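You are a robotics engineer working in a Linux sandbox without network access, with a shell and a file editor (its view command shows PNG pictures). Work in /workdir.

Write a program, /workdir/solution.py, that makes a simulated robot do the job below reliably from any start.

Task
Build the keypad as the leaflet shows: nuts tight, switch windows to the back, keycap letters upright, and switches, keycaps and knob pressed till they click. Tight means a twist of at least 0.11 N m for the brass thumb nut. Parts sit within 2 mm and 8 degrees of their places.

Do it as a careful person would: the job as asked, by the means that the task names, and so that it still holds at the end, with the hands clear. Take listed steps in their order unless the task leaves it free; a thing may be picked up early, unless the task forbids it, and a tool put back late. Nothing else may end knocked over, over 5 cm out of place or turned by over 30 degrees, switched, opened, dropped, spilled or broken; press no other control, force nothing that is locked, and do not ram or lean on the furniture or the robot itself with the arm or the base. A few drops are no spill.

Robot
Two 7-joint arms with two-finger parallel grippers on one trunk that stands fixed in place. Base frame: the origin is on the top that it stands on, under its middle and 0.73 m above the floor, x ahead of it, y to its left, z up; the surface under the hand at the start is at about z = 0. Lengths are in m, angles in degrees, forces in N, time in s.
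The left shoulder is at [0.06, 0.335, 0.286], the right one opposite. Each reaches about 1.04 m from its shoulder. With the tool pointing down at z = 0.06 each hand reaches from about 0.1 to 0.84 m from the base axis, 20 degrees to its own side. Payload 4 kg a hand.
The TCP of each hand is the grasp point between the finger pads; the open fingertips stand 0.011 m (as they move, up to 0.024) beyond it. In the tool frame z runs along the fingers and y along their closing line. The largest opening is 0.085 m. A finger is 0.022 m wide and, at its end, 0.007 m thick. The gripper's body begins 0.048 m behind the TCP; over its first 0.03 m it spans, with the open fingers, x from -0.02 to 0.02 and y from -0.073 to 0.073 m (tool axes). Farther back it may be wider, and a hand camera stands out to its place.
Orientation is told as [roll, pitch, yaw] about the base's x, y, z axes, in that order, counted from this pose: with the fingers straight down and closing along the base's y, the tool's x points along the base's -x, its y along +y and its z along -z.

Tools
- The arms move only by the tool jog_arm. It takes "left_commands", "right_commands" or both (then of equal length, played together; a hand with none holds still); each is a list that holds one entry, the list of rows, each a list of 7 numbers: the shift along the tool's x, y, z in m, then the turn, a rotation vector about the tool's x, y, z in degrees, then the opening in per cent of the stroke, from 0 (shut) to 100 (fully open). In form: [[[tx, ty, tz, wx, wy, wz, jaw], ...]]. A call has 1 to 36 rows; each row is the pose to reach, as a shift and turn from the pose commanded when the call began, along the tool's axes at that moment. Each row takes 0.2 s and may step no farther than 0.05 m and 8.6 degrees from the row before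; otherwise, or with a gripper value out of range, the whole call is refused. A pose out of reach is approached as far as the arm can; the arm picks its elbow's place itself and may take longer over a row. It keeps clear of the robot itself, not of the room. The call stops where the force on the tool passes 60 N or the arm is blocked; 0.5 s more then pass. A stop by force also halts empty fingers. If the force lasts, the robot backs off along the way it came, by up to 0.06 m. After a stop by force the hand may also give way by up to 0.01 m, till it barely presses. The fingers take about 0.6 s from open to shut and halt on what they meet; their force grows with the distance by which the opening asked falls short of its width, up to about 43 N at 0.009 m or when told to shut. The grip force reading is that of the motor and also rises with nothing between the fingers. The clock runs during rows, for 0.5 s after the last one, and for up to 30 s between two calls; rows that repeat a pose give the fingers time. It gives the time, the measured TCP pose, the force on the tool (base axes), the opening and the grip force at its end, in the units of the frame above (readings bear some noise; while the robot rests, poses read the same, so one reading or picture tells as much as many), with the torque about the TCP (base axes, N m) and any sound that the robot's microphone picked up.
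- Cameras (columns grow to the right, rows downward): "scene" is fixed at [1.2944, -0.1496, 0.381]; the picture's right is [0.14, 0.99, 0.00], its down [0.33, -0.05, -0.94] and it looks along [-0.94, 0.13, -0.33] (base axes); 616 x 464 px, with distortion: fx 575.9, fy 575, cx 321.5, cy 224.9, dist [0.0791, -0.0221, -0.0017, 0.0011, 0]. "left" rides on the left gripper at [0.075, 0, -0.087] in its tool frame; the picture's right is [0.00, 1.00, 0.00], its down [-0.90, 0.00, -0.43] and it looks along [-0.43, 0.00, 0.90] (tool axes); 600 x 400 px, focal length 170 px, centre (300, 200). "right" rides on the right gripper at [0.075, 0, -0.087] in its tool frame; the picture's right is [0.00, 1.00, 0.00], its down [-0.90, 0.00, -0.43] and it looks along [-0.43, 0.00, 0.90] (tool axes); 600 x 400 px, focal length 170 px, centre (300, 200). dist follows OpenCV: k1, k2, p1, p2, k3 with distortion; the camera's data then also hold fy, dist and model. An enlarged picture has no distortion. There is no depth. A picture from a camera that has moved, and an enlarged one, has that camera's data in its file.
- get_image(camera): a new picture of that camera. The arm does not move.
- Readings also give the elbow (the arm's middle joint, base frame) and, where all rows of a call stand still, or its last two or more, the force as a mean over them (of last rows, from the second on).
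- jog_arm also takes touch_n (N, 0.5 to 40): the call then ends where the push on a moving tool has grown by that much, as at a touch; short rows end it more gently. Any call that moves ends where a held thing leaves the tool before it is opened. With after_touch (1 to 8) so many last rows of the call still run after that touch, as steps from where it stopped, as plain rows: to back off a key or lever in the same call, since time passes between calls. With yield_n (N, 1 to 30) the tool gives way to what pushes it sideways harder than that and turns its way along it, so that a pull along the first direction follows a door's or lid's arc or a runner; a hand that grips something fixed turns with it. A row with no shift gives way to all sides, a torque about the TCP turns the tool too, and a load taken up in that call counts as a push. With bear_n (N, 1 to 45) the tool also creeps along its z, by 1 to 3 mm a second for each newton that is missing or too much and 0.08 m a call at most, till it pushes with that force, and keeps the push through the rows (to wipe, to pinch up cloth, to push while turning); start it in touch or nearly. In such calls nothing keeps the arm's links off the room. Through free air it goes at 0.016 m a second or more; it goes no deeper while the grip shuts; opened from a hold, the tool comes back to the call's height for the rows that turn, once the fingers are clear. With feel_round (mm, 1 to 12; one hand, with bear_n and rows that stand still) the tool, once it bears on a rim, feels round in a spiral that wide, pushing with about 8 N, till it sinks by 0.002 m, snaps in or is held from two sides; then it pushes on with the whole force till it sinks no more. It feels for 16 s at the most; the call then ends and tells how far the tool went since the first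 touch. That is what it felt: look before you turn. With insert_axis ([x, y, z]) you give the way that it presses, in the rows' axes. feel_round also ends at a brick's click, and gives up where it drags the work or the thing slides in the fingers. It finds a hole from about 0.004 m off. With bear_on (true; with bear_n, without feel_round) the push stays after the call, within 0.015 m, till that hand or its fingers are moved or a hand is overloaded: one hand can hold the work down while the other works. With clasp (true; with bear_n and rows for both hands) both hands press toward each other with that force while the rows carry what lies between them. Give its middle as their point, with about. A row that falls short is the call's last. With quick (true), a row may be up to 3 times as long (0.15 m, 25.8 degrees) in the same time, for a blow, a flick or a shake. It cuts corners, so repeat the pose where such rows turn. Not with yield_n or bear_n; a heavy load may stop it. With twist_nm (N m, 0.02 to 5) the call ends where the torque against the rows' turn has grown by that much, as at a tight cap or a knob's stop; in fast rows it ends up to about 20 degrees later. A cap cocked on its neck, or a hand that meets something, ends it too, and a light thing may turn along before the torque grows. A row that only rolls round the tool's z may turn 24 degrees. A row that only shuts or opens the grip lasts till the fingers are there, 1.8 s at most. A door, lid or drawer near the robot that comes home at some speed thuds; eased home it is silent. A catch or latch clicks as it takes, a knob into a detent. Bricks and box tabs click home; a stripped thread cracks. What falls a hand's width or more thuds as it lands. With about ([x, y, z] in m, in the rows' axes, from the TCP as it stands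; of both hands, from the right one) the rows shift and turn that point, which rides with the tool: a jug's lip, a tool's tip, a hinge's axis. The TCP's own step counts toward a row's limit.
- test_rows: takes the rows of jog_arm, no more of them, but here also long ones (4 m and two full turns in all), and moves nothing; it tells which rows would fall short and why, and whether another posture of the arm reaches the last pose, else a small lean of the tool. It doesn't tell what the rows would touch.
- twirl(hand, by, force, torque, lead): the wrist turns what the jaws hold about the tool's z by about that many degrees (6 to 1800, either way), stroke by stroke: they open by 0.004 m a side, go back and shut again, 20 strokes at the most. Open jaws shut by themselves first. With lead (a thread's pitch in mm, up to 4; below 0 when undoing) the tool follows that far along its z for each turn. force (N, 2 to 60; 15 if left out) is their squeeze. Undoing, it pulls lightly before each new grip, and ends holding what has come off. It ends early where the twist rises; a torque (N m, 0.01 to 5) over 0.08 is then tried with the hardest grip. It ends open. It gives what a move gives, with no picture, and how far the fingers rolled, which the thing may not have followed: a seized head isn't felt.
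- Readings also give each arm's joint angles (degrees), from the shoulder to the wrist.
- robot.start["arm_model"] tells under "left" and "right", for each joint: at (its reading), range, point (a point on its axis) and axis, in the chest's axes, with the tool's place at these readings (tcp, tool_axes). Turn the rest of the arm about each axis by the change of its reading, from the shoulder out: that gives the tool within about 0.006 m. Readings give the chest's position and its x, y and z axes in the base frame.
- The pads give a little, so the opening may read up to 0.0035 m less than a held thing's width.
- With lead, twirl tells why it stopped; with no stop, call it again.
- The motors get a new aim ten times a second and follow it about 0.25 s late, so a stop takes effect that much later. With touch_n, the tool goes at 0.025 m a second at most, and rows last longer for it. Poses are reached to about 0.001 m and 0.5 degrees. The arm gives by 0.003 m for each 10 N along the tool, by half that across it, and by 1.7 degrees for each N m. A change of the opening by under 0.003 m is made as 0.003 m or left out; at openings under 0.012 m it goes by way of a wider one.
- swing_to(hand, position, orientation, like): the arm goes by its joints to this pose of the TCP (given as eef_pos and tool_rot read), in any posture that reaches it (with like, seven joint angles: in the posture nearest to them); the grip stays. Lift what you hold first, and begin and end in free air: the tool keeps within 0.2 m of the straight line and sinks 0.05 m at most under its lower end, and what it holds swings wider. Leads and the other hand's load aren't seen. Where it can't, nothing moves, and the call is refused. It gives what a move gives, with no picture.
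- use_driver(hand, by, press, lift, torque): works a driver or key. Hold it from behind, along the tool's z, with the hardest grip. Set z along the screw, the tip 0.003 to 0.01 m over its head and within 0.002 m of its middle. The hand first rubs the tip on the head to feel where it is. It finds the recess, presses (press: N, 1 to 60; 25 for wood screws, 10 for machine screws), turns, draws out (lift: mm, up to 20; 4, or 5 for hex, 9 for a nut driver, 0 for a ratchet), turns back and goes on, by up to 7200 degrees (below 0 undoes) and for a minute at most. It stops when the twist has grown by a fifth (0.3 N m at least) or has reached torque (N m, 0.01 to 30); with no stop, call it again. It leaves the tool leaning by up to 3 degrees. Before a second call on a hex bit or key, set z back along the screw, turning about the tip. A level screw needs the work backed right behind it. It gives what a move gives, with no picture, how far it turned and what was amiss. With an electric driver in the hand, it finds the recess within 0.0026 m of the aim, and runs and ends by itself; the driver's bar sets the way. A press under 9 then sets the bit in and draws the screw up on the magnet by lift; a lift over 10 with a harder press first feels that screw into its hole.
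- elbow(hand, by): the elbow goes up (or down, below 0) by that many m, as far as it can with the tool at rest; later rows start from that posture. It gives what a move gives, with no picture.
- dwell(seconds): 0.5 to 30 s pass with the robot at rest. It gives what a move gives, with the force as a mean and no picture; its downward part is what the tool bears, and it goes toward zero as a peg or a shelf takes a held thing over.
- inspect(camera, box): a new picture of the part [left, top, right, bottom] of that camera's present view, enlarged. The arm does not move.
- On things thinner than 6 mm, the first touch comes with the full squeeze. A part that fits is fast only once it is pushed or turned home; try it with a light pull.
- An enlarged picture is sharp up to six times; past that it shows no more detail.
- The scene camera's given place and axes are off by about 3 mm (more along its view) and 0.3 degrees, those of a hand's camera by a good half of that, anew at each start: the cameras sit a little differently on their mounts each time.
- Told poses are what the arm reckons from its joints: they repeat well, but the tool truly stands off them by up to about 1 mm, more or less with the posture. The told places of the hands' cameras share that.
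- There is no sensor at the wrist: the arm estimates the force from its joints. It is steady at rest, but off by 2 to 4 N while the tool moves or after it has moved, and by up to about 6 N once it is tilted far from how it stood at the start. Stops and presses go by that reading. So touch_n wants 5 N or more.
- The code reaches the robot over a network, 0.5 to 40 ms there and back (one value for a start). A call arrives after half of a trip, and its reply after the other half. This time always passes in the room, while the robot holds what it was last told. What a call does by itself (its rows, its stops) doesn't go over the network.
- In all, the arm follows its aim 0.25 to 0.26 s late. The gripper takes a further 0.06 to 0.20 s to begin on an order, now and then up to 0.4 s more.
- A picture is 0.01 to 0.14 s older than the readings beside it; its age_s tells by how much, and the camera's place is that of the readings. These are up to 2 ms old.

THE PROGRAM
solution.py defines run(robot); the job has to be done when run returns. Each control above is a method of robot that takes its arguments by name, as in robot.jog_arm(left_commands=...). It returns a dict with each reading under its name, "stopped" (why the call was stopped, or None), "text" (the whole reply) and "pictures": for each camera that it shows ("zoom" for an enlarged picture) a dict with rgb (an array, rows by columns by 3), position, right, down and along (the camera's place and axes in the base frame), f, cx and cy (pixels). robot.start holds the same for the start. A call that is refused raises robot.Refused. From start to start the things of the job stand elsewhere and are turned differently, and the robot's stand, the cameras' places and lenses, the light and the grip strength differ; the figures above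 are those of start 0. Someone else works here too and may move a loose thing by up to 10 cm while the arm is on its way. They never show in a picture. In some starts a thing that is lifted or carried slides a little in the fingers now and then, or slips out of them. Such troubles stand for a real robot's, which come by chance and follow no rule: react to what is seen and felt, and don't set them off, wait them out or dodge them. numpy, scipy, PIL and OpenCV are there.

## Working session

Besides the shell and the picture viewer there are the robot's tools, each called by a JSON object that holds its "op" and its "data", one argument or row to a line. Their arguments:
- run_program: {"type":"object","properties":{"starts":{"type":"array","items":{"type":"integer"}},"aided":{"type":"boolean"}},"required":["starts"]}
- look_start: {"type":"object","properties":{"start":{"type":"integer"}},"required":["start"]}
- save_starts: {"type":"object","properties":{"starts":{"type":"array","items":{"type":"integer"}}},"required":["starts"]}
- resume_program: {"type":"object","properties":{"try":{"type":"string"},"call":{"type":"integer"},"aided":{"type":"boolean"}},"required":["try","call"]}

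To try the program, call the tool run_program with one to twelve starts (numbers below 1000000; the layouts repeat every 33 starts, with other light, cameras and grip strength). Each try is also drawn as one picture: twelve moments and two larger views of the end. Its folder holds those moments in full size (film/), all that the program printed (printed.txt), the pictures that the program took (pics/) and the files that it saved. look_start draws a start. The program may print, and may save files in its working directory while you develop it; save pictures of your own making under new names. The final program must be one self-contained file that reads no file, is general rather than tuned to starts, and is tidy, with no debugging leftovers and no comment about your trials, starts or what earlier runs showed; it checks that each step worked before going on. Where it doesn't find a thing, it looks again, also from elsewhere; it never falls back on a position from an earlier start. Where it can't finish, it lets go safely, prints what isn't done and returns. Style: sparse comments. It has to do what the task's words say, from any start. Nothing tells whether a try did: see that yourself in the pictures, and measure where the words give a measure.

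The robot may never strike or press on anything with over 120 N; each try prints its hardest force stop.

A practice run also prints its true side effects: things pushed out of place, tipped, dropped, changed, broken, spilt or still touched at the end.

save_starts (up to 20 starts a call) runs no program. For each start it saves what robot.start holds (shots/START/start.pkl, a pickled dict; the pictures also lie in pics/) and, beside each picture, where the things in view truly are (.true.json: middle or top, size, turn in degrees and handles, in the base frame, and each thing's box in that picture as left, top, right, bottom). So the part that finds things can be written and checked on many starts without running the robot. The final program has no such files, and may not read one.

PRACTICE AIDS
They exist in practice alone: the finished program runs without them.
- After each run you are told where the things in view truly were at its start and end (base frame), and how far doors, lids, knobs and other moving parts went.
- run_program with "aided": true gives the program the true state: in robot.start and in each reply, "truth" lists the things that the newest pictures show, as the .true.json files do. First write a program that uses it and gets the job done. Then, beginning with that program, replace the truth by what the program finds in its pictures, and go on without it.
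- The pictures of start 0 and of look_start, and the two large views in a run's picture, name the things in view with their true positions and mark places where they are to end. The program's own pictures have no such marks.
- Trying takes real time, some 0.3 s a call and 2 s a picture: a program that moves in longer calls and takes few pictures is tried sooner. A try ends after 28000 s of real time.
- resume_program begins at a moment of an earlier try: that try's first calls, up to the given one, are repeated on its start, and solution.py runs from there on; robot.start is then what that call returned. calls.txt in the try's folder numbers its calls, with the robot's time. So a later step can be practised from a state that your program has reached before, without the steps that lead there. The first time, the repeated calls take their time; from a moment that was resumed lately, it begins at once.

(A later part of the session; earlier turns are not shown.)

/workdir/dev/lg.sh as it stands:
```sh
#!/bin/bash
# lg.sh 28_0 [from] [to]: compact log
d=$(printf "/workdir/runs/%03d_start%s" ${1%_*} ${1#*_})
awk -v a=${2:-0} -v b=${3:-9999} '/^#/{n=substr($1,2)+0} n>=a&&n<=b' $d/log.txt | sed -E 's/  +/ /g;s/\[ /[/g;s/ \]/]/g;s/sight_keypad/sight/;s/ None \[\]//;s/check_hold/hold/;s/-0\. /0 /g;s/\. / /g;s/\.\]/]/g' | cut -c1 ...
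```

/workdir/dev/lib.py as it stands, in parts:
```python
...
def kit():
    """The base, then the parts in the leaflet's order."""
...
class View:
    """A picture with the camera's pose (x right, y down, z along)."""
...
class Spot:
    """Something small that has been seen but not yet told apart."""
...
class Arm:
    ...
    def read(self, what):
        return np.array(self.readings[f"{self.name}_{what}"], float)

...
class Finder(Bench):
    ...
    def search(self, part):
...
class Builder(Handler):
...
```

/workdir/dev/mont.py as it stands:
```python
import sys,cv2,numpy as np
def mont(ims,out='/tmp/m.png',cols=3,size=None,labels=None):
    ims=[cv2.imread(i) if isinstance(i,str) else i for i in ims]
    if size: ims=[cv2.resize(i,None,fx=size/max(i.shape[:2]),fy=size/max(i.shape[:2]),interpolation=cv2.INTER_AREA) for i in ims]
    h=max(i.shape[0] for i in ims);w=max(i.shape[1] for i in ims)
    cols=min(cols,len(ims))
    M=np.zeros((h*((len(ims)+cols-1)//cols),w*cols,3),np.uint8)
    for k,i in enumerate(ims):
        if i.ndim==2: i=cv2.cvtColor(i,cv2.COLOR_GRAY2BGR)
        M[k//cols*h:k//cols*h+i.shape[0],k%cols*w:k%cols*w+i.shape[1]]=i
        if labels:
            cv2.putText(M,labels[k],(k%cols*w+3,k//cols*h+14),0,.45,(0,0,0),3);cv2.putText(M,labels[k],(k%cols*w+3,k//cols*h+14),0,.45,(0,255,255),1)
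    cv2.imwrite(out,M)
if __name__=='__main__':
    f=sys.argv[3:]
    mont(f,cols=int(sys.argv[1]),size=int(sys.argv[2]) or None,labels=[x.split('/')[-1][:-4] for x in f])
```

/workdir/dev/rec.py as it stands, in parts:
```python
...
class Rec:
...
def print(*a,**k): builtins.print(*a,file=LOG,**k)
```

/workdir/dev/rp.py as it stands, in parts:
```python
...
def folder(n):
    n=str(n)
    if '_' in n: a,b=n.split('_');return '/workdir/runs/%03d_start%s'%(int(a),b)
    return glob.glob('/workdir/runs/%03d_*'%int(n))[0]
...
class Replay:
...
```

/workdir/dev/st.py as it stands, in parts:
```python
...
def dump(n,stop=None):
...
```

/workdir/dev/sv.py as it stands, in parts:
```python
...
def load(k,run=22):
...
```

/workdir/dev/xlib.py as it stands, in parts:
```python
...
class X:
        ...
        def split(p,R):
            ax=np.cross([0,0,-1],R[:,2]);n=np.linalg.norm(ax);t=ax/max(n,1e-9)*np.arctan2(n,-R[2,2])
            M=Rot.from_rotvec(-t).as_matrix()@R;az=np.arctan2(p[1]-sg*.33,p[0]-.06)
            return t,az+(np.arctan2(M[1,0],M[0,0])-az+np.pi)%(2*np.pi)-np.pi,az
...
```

```bash
cd /workdir/dev; export W=118; bash lg.sh 30_46 50 140; echo; bash lg.sh 30_43 430 461; python3 rp.py 30_43 437 460 | cut -c1-150
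```

```text
#53 t53/784 locate base [265.7 75.1 0] y55 t0 
#53 t53/787 workable True [265.7 75.1 0] y55 t0 
#57 t62/796 locate board [192.4 461.7 0] y-134 t0 
#57 t62/796 plan board l c4.2 lean10 pitch10 tip[-45.8 0 4] 
#62 t71/805 review board [192.1 461.7 -0] y-134 t0 ag0.97 
#68 t79/814 hold w12.0 ag0.98 d[0 0.2 0] r[0 0 0.1] 
#77 t103/838 sight [265.7 75.1 0] y55 t0 ag0.49 d[0.3 0 -0] r[0 0 0] !! the keypad is not where it was 
#77 TROUBLE board : the keypad is not where it was
#81 t109/846 hold w12.0 ag0.97 d[0 0 0.2] r[0.1 -0.1 -0] 
#84 t116/852 put_aside 
#88 t118/855 locate base None 
#94 t125/863 locate base None 
#128 t171/905 survey 15 spots 
#133 t182/914 locate base [261.1 78.7 0] y-125 t0 
#137 t185/919 locate board [365.6 -30 -0] y-20 t0 
#137 t185/919 plan board r c1.3 lean0 pitch0 tip[-46 0 2.6] 

#431 t785/2053 review purple switch [473.7 47.4 0] y-128 t0 ag0.87 
#435 t792/2059 hold w14.1 ag0.94 d[-0.4 0.4 0] r[0.2 1.6 -0.1] 
#439 t805/2073 sight [502.9 -245.4 0.3] y-28 t0 ag0.90 d[0.4 -0.1 0.1] r[0 0 0] 
#441 t806/2075 hold w14.1 ag0.77 d[0.5 -0.1 0.1] r[0 5.8 -0] 
#442 jog err [-0.3 -0.1 -3.1] F [-0.75 1.06 -7.56]
#448 t817/2100 press False F[-14.4 -1.3 46.1] 
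#453 t824/2115 sight [503 -245.9 0.5] y-28 t0 ag0.91 d[0.1 -0.4 0.2] r[0 0 -0.1] 
#453 t824/2116 height purple switch 1.35 ag0.95 d[0 -0.1 0.2] r[0.1 -0.1 0.1] 
#459 t834/2132 press True F[-6.2 -0.3 22.4] 
#460 t836/2135 push_home purple switch True 
#460 t836/2136 plan green keycap r c3.3 lean0 pitch0 tip[0 0 2.1] 
437 swing r 804.7 [   6.   38.    2.   96.   -4.   45. -120.] -> [ 544.2 -279.8   91.2] F [0.4, 1.0, -0.6] T 0.16 w14.1
438 487_zoom.png r | 439 488_zoom.png r | 440 jog_a r 806.5 [0.4, -0.5, 19.9, -0.0, 0.0] -> [ 545.4 -280.6   71.7] F [0.0, 0.8, -0.8] T 0.1 w14.1
441 490_zoom.png r | 442 jog_a r 809.9 [2.7, 0.1, 26.3, 0.0, 0.0] touch_n=15 -> [ 543.9 -281.8   48.4] F [-1.0, 0.3, 7.6] T -0.04 w14.1
443 jog_a r 811.0 [0.4, -0.0, 3.5, 0.0, 0.0] -> [ 543.9 -281.8   48.4] F [-3.0, 0.2, 13.4] T -0.04 w14.1
444 jog_a r 812.1 [0.4, -0.0, 3.5, 0.0, 0.0] -> [ 543.9 -281.8   48.4] F [-5.7, -0.2, 21.1] T -0.03 w14.1
445 jog_a r 813.3 [0.4, -0.0, 3.5, 0.0, 0.0] -> [ 543.9 -281.9   48.3] F [-7.6, -0.5, 26.9] T -0.05 w14.1
446 jog_a r 814.4 [0.4, -0.0, 3.5, 0.0, 0.0] -> [ 544.  -281.9   48.1] F [-10.4, -0.7, 34.5] T -0.05 w14.1
447 jog_a r 815.5 [0.4, -0.0, 3.5, 0.0, 0.0] -> [ 544.  -282.    47.9] F [-12.5, -1.0, 40.4] T -0.05 w14.1
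448 jog_a r 816.6 [0.4, -0.0, 3.5, 0.0, 0.0] -> [ 544.1 -281.9   47.7] F [-14.4, -1.3, 46.1] T -0.05 w14.1
449 jog_a r 819.5 [-2.8, 0.1, -21.7, 0.0, 0.0] -> [ 544.3 -281.6   47.7] F [-0.7, 0.5, 5.8] T -0.11 w14.1
450 jog_a r 821.4 [0.0, 0.0, 0.0, 0.0, 17.6] -> [ 544.1 -281.5   48. ] F [0.8, 0.8, 1.0] T -0.03 w17.5
451 jog_a r 823.5 [0.0, 0.0, -50.0, 0.0, 17.6] -> [ 540.8 -287.1   95.8] F [-0.1, 1.1, -0.2] T -0.1 w17.5
452 501_zoom.png r | 453 502_zoom.png r | 454 jog_a r 826.3 [0.0, 0.0, 0.0, 0.0, 0.0] -> [ 540.8 -287.    95.8] F [-0.2, 0.9, -0.1] T -0.1 w0.0
455 swing r 827.8 [   7.   37.    2.   95.   -2.   48. -122.] -> [ 544.8 -278.8  101. ] F [1.3, -0.5, -0.2] T -0.01 w0.0
456 jog_a r 830.5 [-0.0, -0.0, 48.0, 0.0, 0.0] touch_n=15 -> [ 545.7 -279.3   56.1] F [-0.3, 0.4, 5.4] T 0.05 w0.0
457 jog_a r 831.9 [-0.0, -0.0, 3.5, 0.0, 0.0] -> [ 545.9 -279.3   55.9] F [-1.6, 0.6, 11.2] T 0.02 w0.0
458 jog_a r 833.0 [-0.0, -0.0, 3.5, 0.0, 0.0] -> [ 546.  -279.3   55.7] F [-3.3, 0.5, 16.8] T 0.03 w0.0
459 jog_a r 834.0 [-0.0, -0.0, 3.5, 0.0, 0.0] -> [ 545.9 -279.1   54.5] F [-6.2, -0.3, 22.4] T 0.1 w0.0 heard: snap
460 jog_a r 836.3 [0.0, 0.0, -58.5, 0.0, 0.0] -> [ 545.2 -279.4  102. ] F [0.6, 0.8, -1.6] T -0.01 w0.0
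```

```bash
cd /workdir/dev; python3 rp.py 30_46 50 54; echo; python3 rp.py 30_46 85 95;python3 rp.py 30_46 130 133; cat big.py; cat cu.py | head -60
```

```text
50 swing r 52.9 [ 63.  29.   0.  98.   0.  53. -64.] -> [263.6  77.1 155. ] F [-1.3, -1.2, -0.6] T -0.03 w85.2
51 057_zoom.png r | 52 058_zoom.png r | 53 059_zoom.png r | 54 swing l 61.5 [-44.  20.   1. 122.  -0.  58.  46.] -> [225.9 496.6 141.7] F [-0.9, -1.7, 0.1] T -0.05 w85.2

85 swing l 118.4 [ 50.  15.  -0. 121.   0.  44. -51.] -> [266.   75.1 155.5] F [-0.7, 0.5, -1.2] T -0.05 w19.6
86 101_zoom.png l | 87 102_zoom.png l | 88 103_zoom.png l | 89 swing l 122.2 [ 49.   9.  -2. 115.   0.  56. -21.] -> [263.7  77.4 216.3] F [0.0, 0.6, -1.0] T -0.11 w19.6
90 105_zoom.png l | 91 swing l 125.0 [ 50.  15.  -1. 121.   0.  44.   9.] -> [264.5  76.4 155.5] F [0.2, -1.5, 1.0] T 0.0 w19.6
92 108_zoom.png l | 93 109_zoom.png l | 94 110_zoom.png l | 95 swing l 134.5 [ 32.  -0.  -2.  95.  -0.  85. 146.] -> [319.1 153.9 369.9] F [-0.2, -0.9, -1.4] T 0.0 w19.6
130 swing r 181.6 [63. 29.  0. 98. -0. 53. 57.] -> [264.9  76.7 155.2] F [-1.9, 1.8, 0.0] T -0.06 w85.2
131 152_zoom.png r | 132 153_zoom.png r | 133 154_zoom.png r | from cu import *
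from multiprocessing import Pool
D=[d for d in closeups() if d['name'] in NAMES]
def one(k):
    ims=[];f=f'/tmp/sv{k}.pkl';B=Finder(Replay(f'23_{k}'))
    if not os.path.exists(f):
        B.survey();pickle.dump((B.fixtures,[p.at for p in B.parts]),open(f,'wb'))
    B.fixtures,ats=pickle.load(open(f,'rb'))
    for p,a in zip(B.parts,ats): p.at=a
    s=str(k)
    for d in D:
        if d['k']!=k: continue
        p=[p for p in B.parts if p.name==d['name']][0];v=View(*d['args']);t=d['t']
        r=[]
        for T in (p.at,p.at@turn(Z,180)):
            for _ in range(2): ag,T=max((B.catch(p,T@shift(x*MM),[v]) for x in (0,-10,10)),key=first)
            r.append((T,ag))
        T,ag=max(r,key=lambda x:x[1])
        c=apply(T,p.shape.middle)
        s+=' | %s %.2f %.2f %s %.0f t%.0f/%d'%(p.name,r[0][1],r[1][1],np.round((c-t['centre'])/MM,1),wrap(heading(T)-t['yaw']),angle(T[:3,2],Z),t['tilt'])
        if (k,p.name) in SHOW: ims.append(crop(v,c,500,105,[(p.shape,T)]))
    return s,ims
SHOW=((13,'board'),(16,'board'),(1,'base'),(25,'base'),(28,'board'),(25,'plate'))
R=Pool(2).map(one,[1,5,12,13,16,20,25,26,28,29])
for s,_ in R: print(s)
mont(sum((i for _,i in R),[]),cols=3)
from rp import *
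from lib import *
from mont import mont
NAMES={'base':'keypad base','board':'keypad circuit board','plate':'switch plate','nut':'brass thumb nut','knob':'volume knob'}
def tname(p): return NAMES.get(p.kind) or p.name.replace('switch','key switch')
def closeups():
    if os.path.exists('/tmp/cu.pkl'): return pickle.load(open('/tmp/cu.pkl','rb'))
    D=[]
    for k in [1,5,12,13,16,20,25,26,28,29]:
        R=Replay(f'23_{k}');tags,fx,ats=pickle.load(open(R.d+'/tags.pkl','rb'))
        for i,name,pt,mount,white,tool,op in tags:
            r=R.reply(i);t=sorted(r['truth'],key=lambda t:norm(pt[:2]-t['centre'][:2]))
            t=t[0] if t and norm(pt[:2]-t[0]['centre'][:2])<.02 else None
            D.append(dict(k=k,name=name,pt=pt,args=(r['pictures']['zoom'],mount,white,tool,op),t=t,fx=fx,ats=ats))
    pickle.dump(D,open('/tmp/cu.pkl','wb'));return D
def crop(v,pt,size=120,mm=17,draw=()):
    c=v.project(pt);h=mm*MM*v.f/((pt-v.place[:3,3])@v.place[:3,2]);s=size/2/h
    M=np.array([[s,0,size/2-c[0]*s],[0,s,size/2-c[1]*s]])
    im=np.uint8(np.clip(cv2.warpAffine(v.rgb,M,(size,size))*1.4,0,255))[...,::-1].copy()
    for shape,T in draw:
        for p in (v.project(apply(T,shape.at[outline(shape,T,v)[0]]))-c)*s+size/2: cv2.circle(im,tuple(np.int32(p*16)),8,(255,255,0),-1,shift=4)
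    return im
```

```bash
cd /workdir/dev; df -h /workdir | tail -1; du -sh ../runs; cat > case.py <<'E'
CASES=[];VIEWS=[]
_pic=Arm.picture
def pic(s,*a):
    v=_pic(s,*a);v.rec=(s.robot.n,s.mount,s.white,s.tool,s.opening);VIEWS.append(v.rec);return v
Arm.picture=pic
def keep_case(cls,name):
    f=getattr(cls,name)
    def enc(s,x):
        if isinstance(x,Part): return ('P',s.parts.index(x))
        if isinstance(x,Arm): return ('A',s.arms.index(x))
        if isinstance(x,View): return ('V',x.rec)
        if isinstance(x,(list,tuple)): return ('L',[enc(s,y) for y in x])
        return ('O',None if isinstance(x,Shape) else str(x) if isinstance(x,Exception) else x)
    def g(s,*a):
        c=dict(name=name,n=s.robot.n,args=enc(s,a),fixtures=dict(s.fixtures),area=s.area,readings={k:v for k,v in s.arms[0].readings.items() if k not in('pictures','arm_model','text')},
               spots=[vars(p) for p in s.spots],tried=list(s.tried) if name in('plan','travel','park','put_aside') else [],
               parts=[{k:getattr(p,k) for k in('at','missed_at','known','mounted','done')} for p in s.parts],
               arms=[{**{k:getattr(m,k) for k in('mount','white','aim','asked','busy','hold','width')},'load':m.load and s.parts.index(m.load)} for m in s.arms])
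        k=len(VIEWS);r=None
        try: r=f(s,*a);return r
        except Trouble as e: r=e;raise
        finally:
            if name not in('travel','park','put_aside') or isinstance(r,Trouble):
                CASES.append({**c,'views':VIEWS[k:],'result':enc(s,r) if name!='plan' else ('O',bool(r)),'after':[p.at for p in s.parts],'holds':[m.hold for m in s.arms]})
    setattr(cls,name,g)
for _n in('locate','identify','review','check_hold','sight_keypad','height','plan','travel','park','put_aside'): keep_case(Builder,_n)
_save=Rec.save
def save(s): _save(s);pickle.dump(CASES,open('cases.pkl','wb'))
Rec.save=save
E
cat > cs.py <<'E'
"""cases: python3 - 30_36 ... < cs.py  replays (if needed) and archives pictures as jpg; cases()/setup() load them"""
from rp import *
import lib
from lib import *
from mont import mont
from cu import crop
from multiprocessing import Pool
import functools
def archive(n):
    R=Replay(n);f=R.d+'/cases.pkl'
    if not os.path.exists(f):
        g={};exec(compile(open('/workdir/dev/snap/%s.py'%n.split('_')[0]).read()+open('/workdir/dev/case.py').read(),'snap','exec'),g);g['overlay']=lambda *a:0;g['print']=lambda *a,**k:0;g['LIMIT']=1e9;g['Rec'].save=lambda s:0
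        R.log=R.log[:900]
        try: g['run'](R)
        except End as e: print(n,'END',e)
        pickle.dump(g['CASES'],open(f,'wb'))
    os.makedirs(R.d+'/jpg',exist_ok=True)
    for i,p in R.files.items():
        if 48<i<1000: cv2.imwrite(R.d+'/jpg/%d.jpg'%(i+1),cv2.imread(p),[1,95,cv2.IMWRITE_JPEG_SAMPLING_FACTOR,cv2.IMWRITE_JPEG_SAMPLING_FACTOR_444])
@functools.lru_cache(2)
def reclog(run): return pickle.load(open(folder(run)+'/rec.pkl','rb'))[:2]
def cases(name,runs='0*'):
    out=[]
    for f in sorted(glob.glob('/workdir/runs/%s/cases.pkl'%runs)):
        a,b=f.split('/')[-2].split('_start')
        out+=[{**c,'run':'%d_%s'%(int(a),b)} for c in pickle.load(open(f,'rb')) if c['name']==name]
    return out
def case(name,run,n): return [c for c in cases(name,os.path.basename(folder(run))) if c['n']<=n][-1]
def view(run,rec):
    n,mount,white,tool,op=rec;p=reclog(run)[1][n-1][2]['pictures']['zoom']
    return View({**p,'rgb':cv2.imread(folder(run)+'/jpg/%d.jpg'%n)[...,::-1].copy()},mount,white,tool,op)
KIT=lib.kit();lib.kit=lambda:KIT
class Dummy:
    Refused=KeyError
    def __init__(s,run): s.start=reclog(run)[0]
def setup(c):
    B=Builder(Dummy(c['run']));B.arms[0].readings.update(c['readings']);B.fixtures,B.area,B.tried=dict(c['fixtures']),c['area'],list(c['tried']);B.spots=[Spot(**s) for s in c['spots']]
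    for p,d in zip(B.parts,c['parts']): vars(p).update(d)
    B.V=[view(c['run'],r) for r in c['views']] if c['name']!='put_aside' else [];it=iter(B.V)
    for a,d in zip(B.arms,c['arms']): vars(a).update(d);a.load=None if d['load'] is None else B.parts[d['load']];a.look=lambda *x:next(it)
    def dec(x):
        t,v=x;return B.parts[v] if t=='P' else B.arms[v] if t=='A' else view(c['run'],v) if t=='V' else [dec(y) for y in v] if t=='L' else v
    B.P={p.name:p for p in B.parts};B.result=dec(c['result']);return B,dec(c['args'])
def tag(c): return '%s#%d'%(c['run'],c['n'])
def partof(c):
    for t,v in c['args'][1]:
        if t=='P': return KIT[v]
    for t,v in c['args'][1]:
        if t=='A' and c['arms'][v]['load'] is not None: return KIT[c['arms'][v]['load']]
def pmap(f,xs):
    with Pool(2) as p: return p.map(f,xs,1)
if __name__=='__main__': pmap(archive,sys.argv[1:])
E
(OMP_NUM_THREADS=1 python3 - 30_46 30_50 30_41 30_42 30_62 30_37 30_36 30_43 < cs.py > /tmp/cs.log 2>&1 &) ; P=../runs/030_start46/pics; python3 mont.py 3 500 $P/057_zoom.png $P/059_zoom.png ../runs/030_start46/o53.jpg $P/101_zoom.png $P/103_zoom.png $P/152_zoom.png; python3 -c "
import cv2;print(cv2.imread('$P/057_zoom.png').shape,cv2.imread('$P/010_zoom.png').shape)"
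```

```text
/dev/vda        252G  3.0G   79G   4% /
1.4G	../runs
(400, 600, 3) (400, 600, 3)
```

View /tmp/m.png

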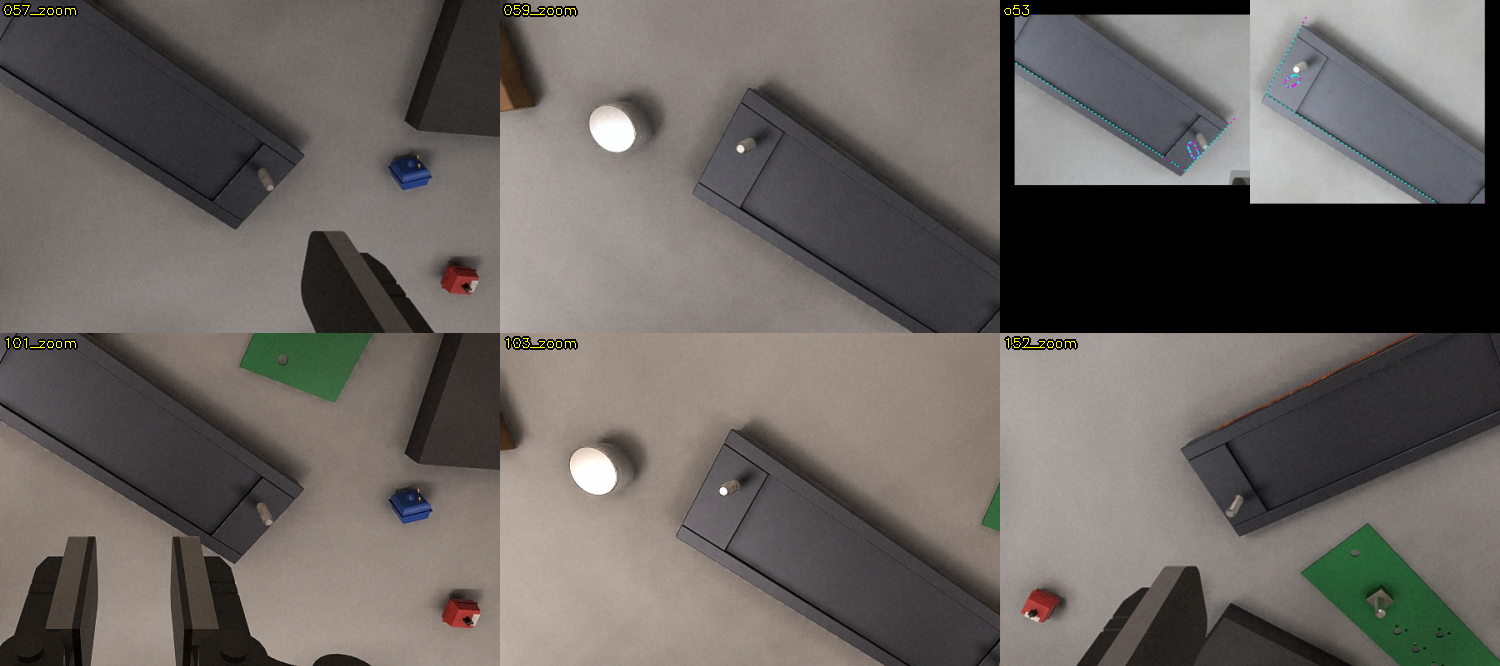

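```bash
cd /workdir/dev; cat > nuts.py <<'E'
import re,sys,glob
for f in sorted(glob.glob('/workdir/runs/%03d_*/log.txt'%int(sys.argv[1]))):
    s='';on=0;prev=''
    for l in open(f):
        if 'height' in l and 'nut' in l: s+=' H'+l.split()[5]+' ';on=1
        elif 'identify' in l or 'plan' in l:
            if on: s+='\n   '
            on=0
        elif 'twirl' in l: s+=' T'+re.search(r'rolled: (-?\d+)',l)[1]+('!' if 'torque' in l else '?' if 'stopped' in l else '')
        elif on and 'sight' in l:
            m=re.search(r' d\[(.*?)\] r\[(.*?)\]',l);d=[float(x) for x in m[1].split()];s+=' %.0f/%.1f'%((d[0]**2+d[1]**2)**.5,float(m[2].split()[2]))+'X'*('!!' in l)
    if s: print(f.split('start')[1][:-8],s.strip())
E
python3 nuts.py 30
```

```text
36 H4.35  0/-0.1 H4.83  1/0.2 1/0.2 1/-0.5 1/0.3 1/-0.3 0/-0.2 1/0.3 1/-1.2 T8! 3/-1.4 0/-0.0 H-0.08 
    H5.25  0/-0.1 H4.71  0/0.1 1/-0.1 1/0.2 1/-0.0 1/0.2 0/-0.1 1/0.3 2/-2.5 T2! 0/0.0 0/0.1 H0.60
37 H4.73  1/-0.0 H5.12  1/0.2 0/-0.0 0/0.1 0/-0.1 0/0.0 0/-0.0 0/-0.0 0/0.2 0/0.0 0/0.0 0/-0.0 1/-0.1 T41! 0/-0.4 0/-0.1 H-0.45 
    H4.02  1/-0.1 H4.57  0/0.1 0/0.0 0/-0.1 0/0.2 1/-0.0 0/-0.3 0/0.1 6/-4.3 T0! 1/0.4 0/0.0 H-0.71
41 H4.57  1/-0.1 H4.37  0/0.1 1/-0.0 0/-0.1 1/-0.3 1/0.3 1/-0.4 1/-0.2 5/-2.8 T1! 1/0.3 0/-0.0 H0.39 
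    H4.47  1/0.1 H5.15  1/0.1 1/-0.4 0/-0.2 0/-0.1 0/0.0 1/-0.4 0/0.0 1/-0.3 T150 8/-5.2 T11! 2/-1.8 0/0.0 H-0.18
42 H4.41  1/-0.2 H4.32  0/0.1 1/-0.1 1/-0.0 0/-0.0 0/0.2 0/0.0 1/0.2 5/-3.1 T2! 0/0.4 0/-0.0 H0.32 
    H4.84  0/0.1 H4.52  3/-0.3 1/-0.7 1/-0.8 2/-0.4 1/-0.9 1/-1.2 0/-1.1 5/-4.3X 1/0.0 H0.16  2/-2.4 T2! 3/2.2 0/0.0 H0.35
43 H4.95  1/0.0 H4.62  0/-0.3 0/0.1 1/-0.4 0/0.2 0/0.3 0/-0.1 0/-0.2 5/-4.2 T2! 0/0.1 0/0.1 H0.47 
    H5.17  0/-0.0 H5.13  1/-0.4 0/-0.7 1/0.1 0/-0.8 0/-0.5 1/-1.0 1/-0.0 0/-0.4 T2! 1/0.0 0/0.0 H0.72
46 H5.13  0/-0.0 H5.06  1/-0.3 0/0.1 0/-0.1 0/0.0 0/0.1 0/0.2 0/0.1 0/-0.7 T2! 3/-2.4 0/-0.0 H-0.42 
    H4.34  1/0.1 H4.92  1/0.1 1/0.1 1/-0.1 1/-0.3 1/0.1 1/-0.2 1/0.2 1/0.1 T1! 1/-0.1 0/0.1 H0.61
50 H4.91  1/-0.1 H4.71  0/-0.1 0/0.1 0/0.1 0/0.2 0/0.1 1/-0.2 0/0.2 2/-1.2 T18! 0/-0.2 0/-0.0 H0.09 
    H5.43  0/0.1 H5.07  0/-0.2 0/-0.6 0/-0.3 0/-0.4 0/-0.3 1/-0.3 0/-0.2 0/-1.2 T2! 0/0.2 0/-0.0 H-0.25
62 H5.09  0/-0.0 H4.62  3/-0.8 3/-0.7 3/-0.7 2/-0.9 3/-0.6 3/-0.5 2/-1.2 1/-2.0 T2! 2/-0.1 2/-0.1 H-0.06 
    H4.00  0/0.0 H5.10  0/0.1 0/-0.3 0/-0.2 1/-0.3 1/0.0 0/-0.1 1/-0.2 1/-0.6 T21! 1/-0.9 0/0.1 H-0.07
```

```bash
cd /workdir/dev; bash lg.sh 30_41 606 660 | grep sight; R=../runs/030_start41; python3 mont.py 4 380 $R/o608.jpg $R/o614.jpg $R/o625.jpg $R/o656.jpg $R/o247.jpg $R/o250.jpg $R/o253.jpg ../runs/030_start50/o343.jpg; cp /tmp/m.png /tmp/m1.png; python3 mont.py 2 760 $R/o612.jpg $R/o654.jpg; python3 -c "
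import cv2,numpy as np
a,b=cv2.imread('/tmp/m1.png'),cv2.imread('/tmp/m.png');cv2.imwrite('/tmp/m.png',np.vstack([a[:,:1500],b[:,:1500]]))"
```

```text
#612 t1146/2777 sight [384.8 185.2 1.2] y-131 t0 ag0.85 d[1 1.1 0.6] r[0 0 -0.1] 
#623 t1173/2842 sight [385.6 185.9 1.2] y-131 t0 ag0.81 d[0.8 0.7 0] r[0 0 0] 
#634 t1200/2910 sight [385.7 186.3 1.3] y-131 t0 ag0.82 d[0.1 0.4 0.1] r[0 0 -0.1] 
#654 t1226/2938 sight [385.6 186.4 1.4] y-131 t0 ag0.82 d[-0.1 0.2 0.1] r[0 0 0] 
```

View /tmp/m.png

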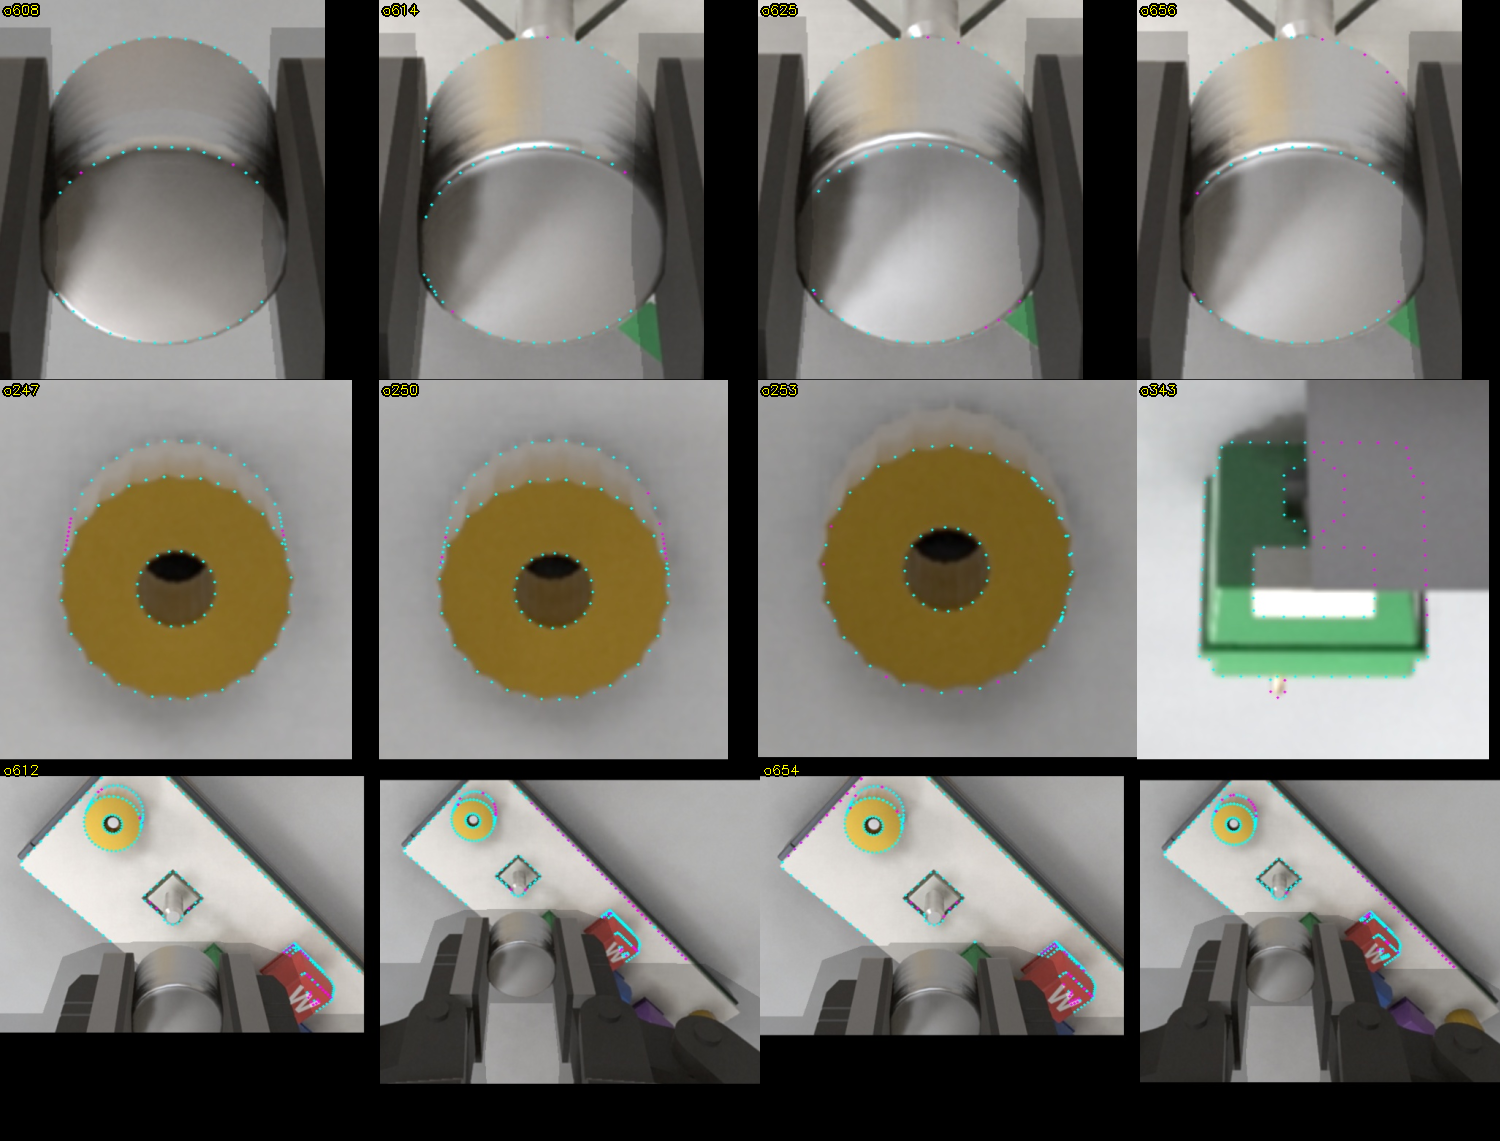

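```bash
cd /workdir/dev; python3 - <<'E'
import re,glob,numpy as np,collections
D=collections.defaultdict(list);N=collections.Counter()
for f in sorted(glob.glob('/workdir/runs/0[23][90]_*/log.txt')):
    z=None;rows=[]
    for l in open(f):
        v=lambda p:[float(x) for x in re.search(p+r'\[(.*?)\]',l)[1].split()]
        if ' plan ' in l:
            m=re.search(r'(\w+) ([lr]) c',l)
            if m: kind,arm=m[1],m[2];k=0
        if 'sight_keypad [' in l: z=v('sight_keypad ')[2]
        if 'jog err' in l and z is not None:
            e=v('err ');k+=1;N[kind,min(k,4)]+=1
            if e[2]>-3.6: D[kind].append((z,e[2],e[0],e[1]))
for k,d in D.items():
    d=np.array(d);print(k,len(d),'z %.2f sd %.2f'%(d[:,0].mean(),d[:,0].std()),'err %.2f sd %.2f'%(d[:,1].mean(),d[:,1].std()),'slope %.2f'%np.polyfit(d[:,0],d[:,1],1)[0],'xy',d[:,2:].mean(0).round(2),d[:,2:].std(0).round(2),[N[k,i] for i in (1,2,3,4)])
E
cat /tmp/cs.log; ls ../runs/030*/cases.pkl
```

```text
board 14 z 0.16 sd 0.24 err -2.45 sd 0.25 slope 0.51 xy [ 0.06 -0.11] [0.32 0.23] [15, 3, 1, 6]
plate 14 z 0.06 sd 0.39 err -2.41 sd 0.33 slope 0.21 xy [-0.05 -0.09] [0.21 0.29] [14, 1, 0, 0]
switch 66 z 0.17 sd 0.26 err -2.11 sd 0.40 slope 0.32 xy [-0.08 -0.03] [0.29 0.27] [66, 0, 0, 0]
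keycap 60 z 0.23 sd 0.27 err -2.30 sd 0.60 slope 0.36 xy [-0.12 -0.11] [0.33 0.25] [59, 4, 3, 10]
knob 11 z 0.74 sd 0.38 err -1.30 sd 0.87 slope 1.48 xy [-0.06  0.22] [0.31 0.33] [12, 5, 2, 3]
nut 22 z 0.25 sd 0.27 err -2.33 sd 0.39 slope 0.52 xy [-0.05  0.  ] [0.41 0.27] [22, 2, 0, 0]ls: cannot access '../runs/030*/cases.pkl': No such file or directory
```

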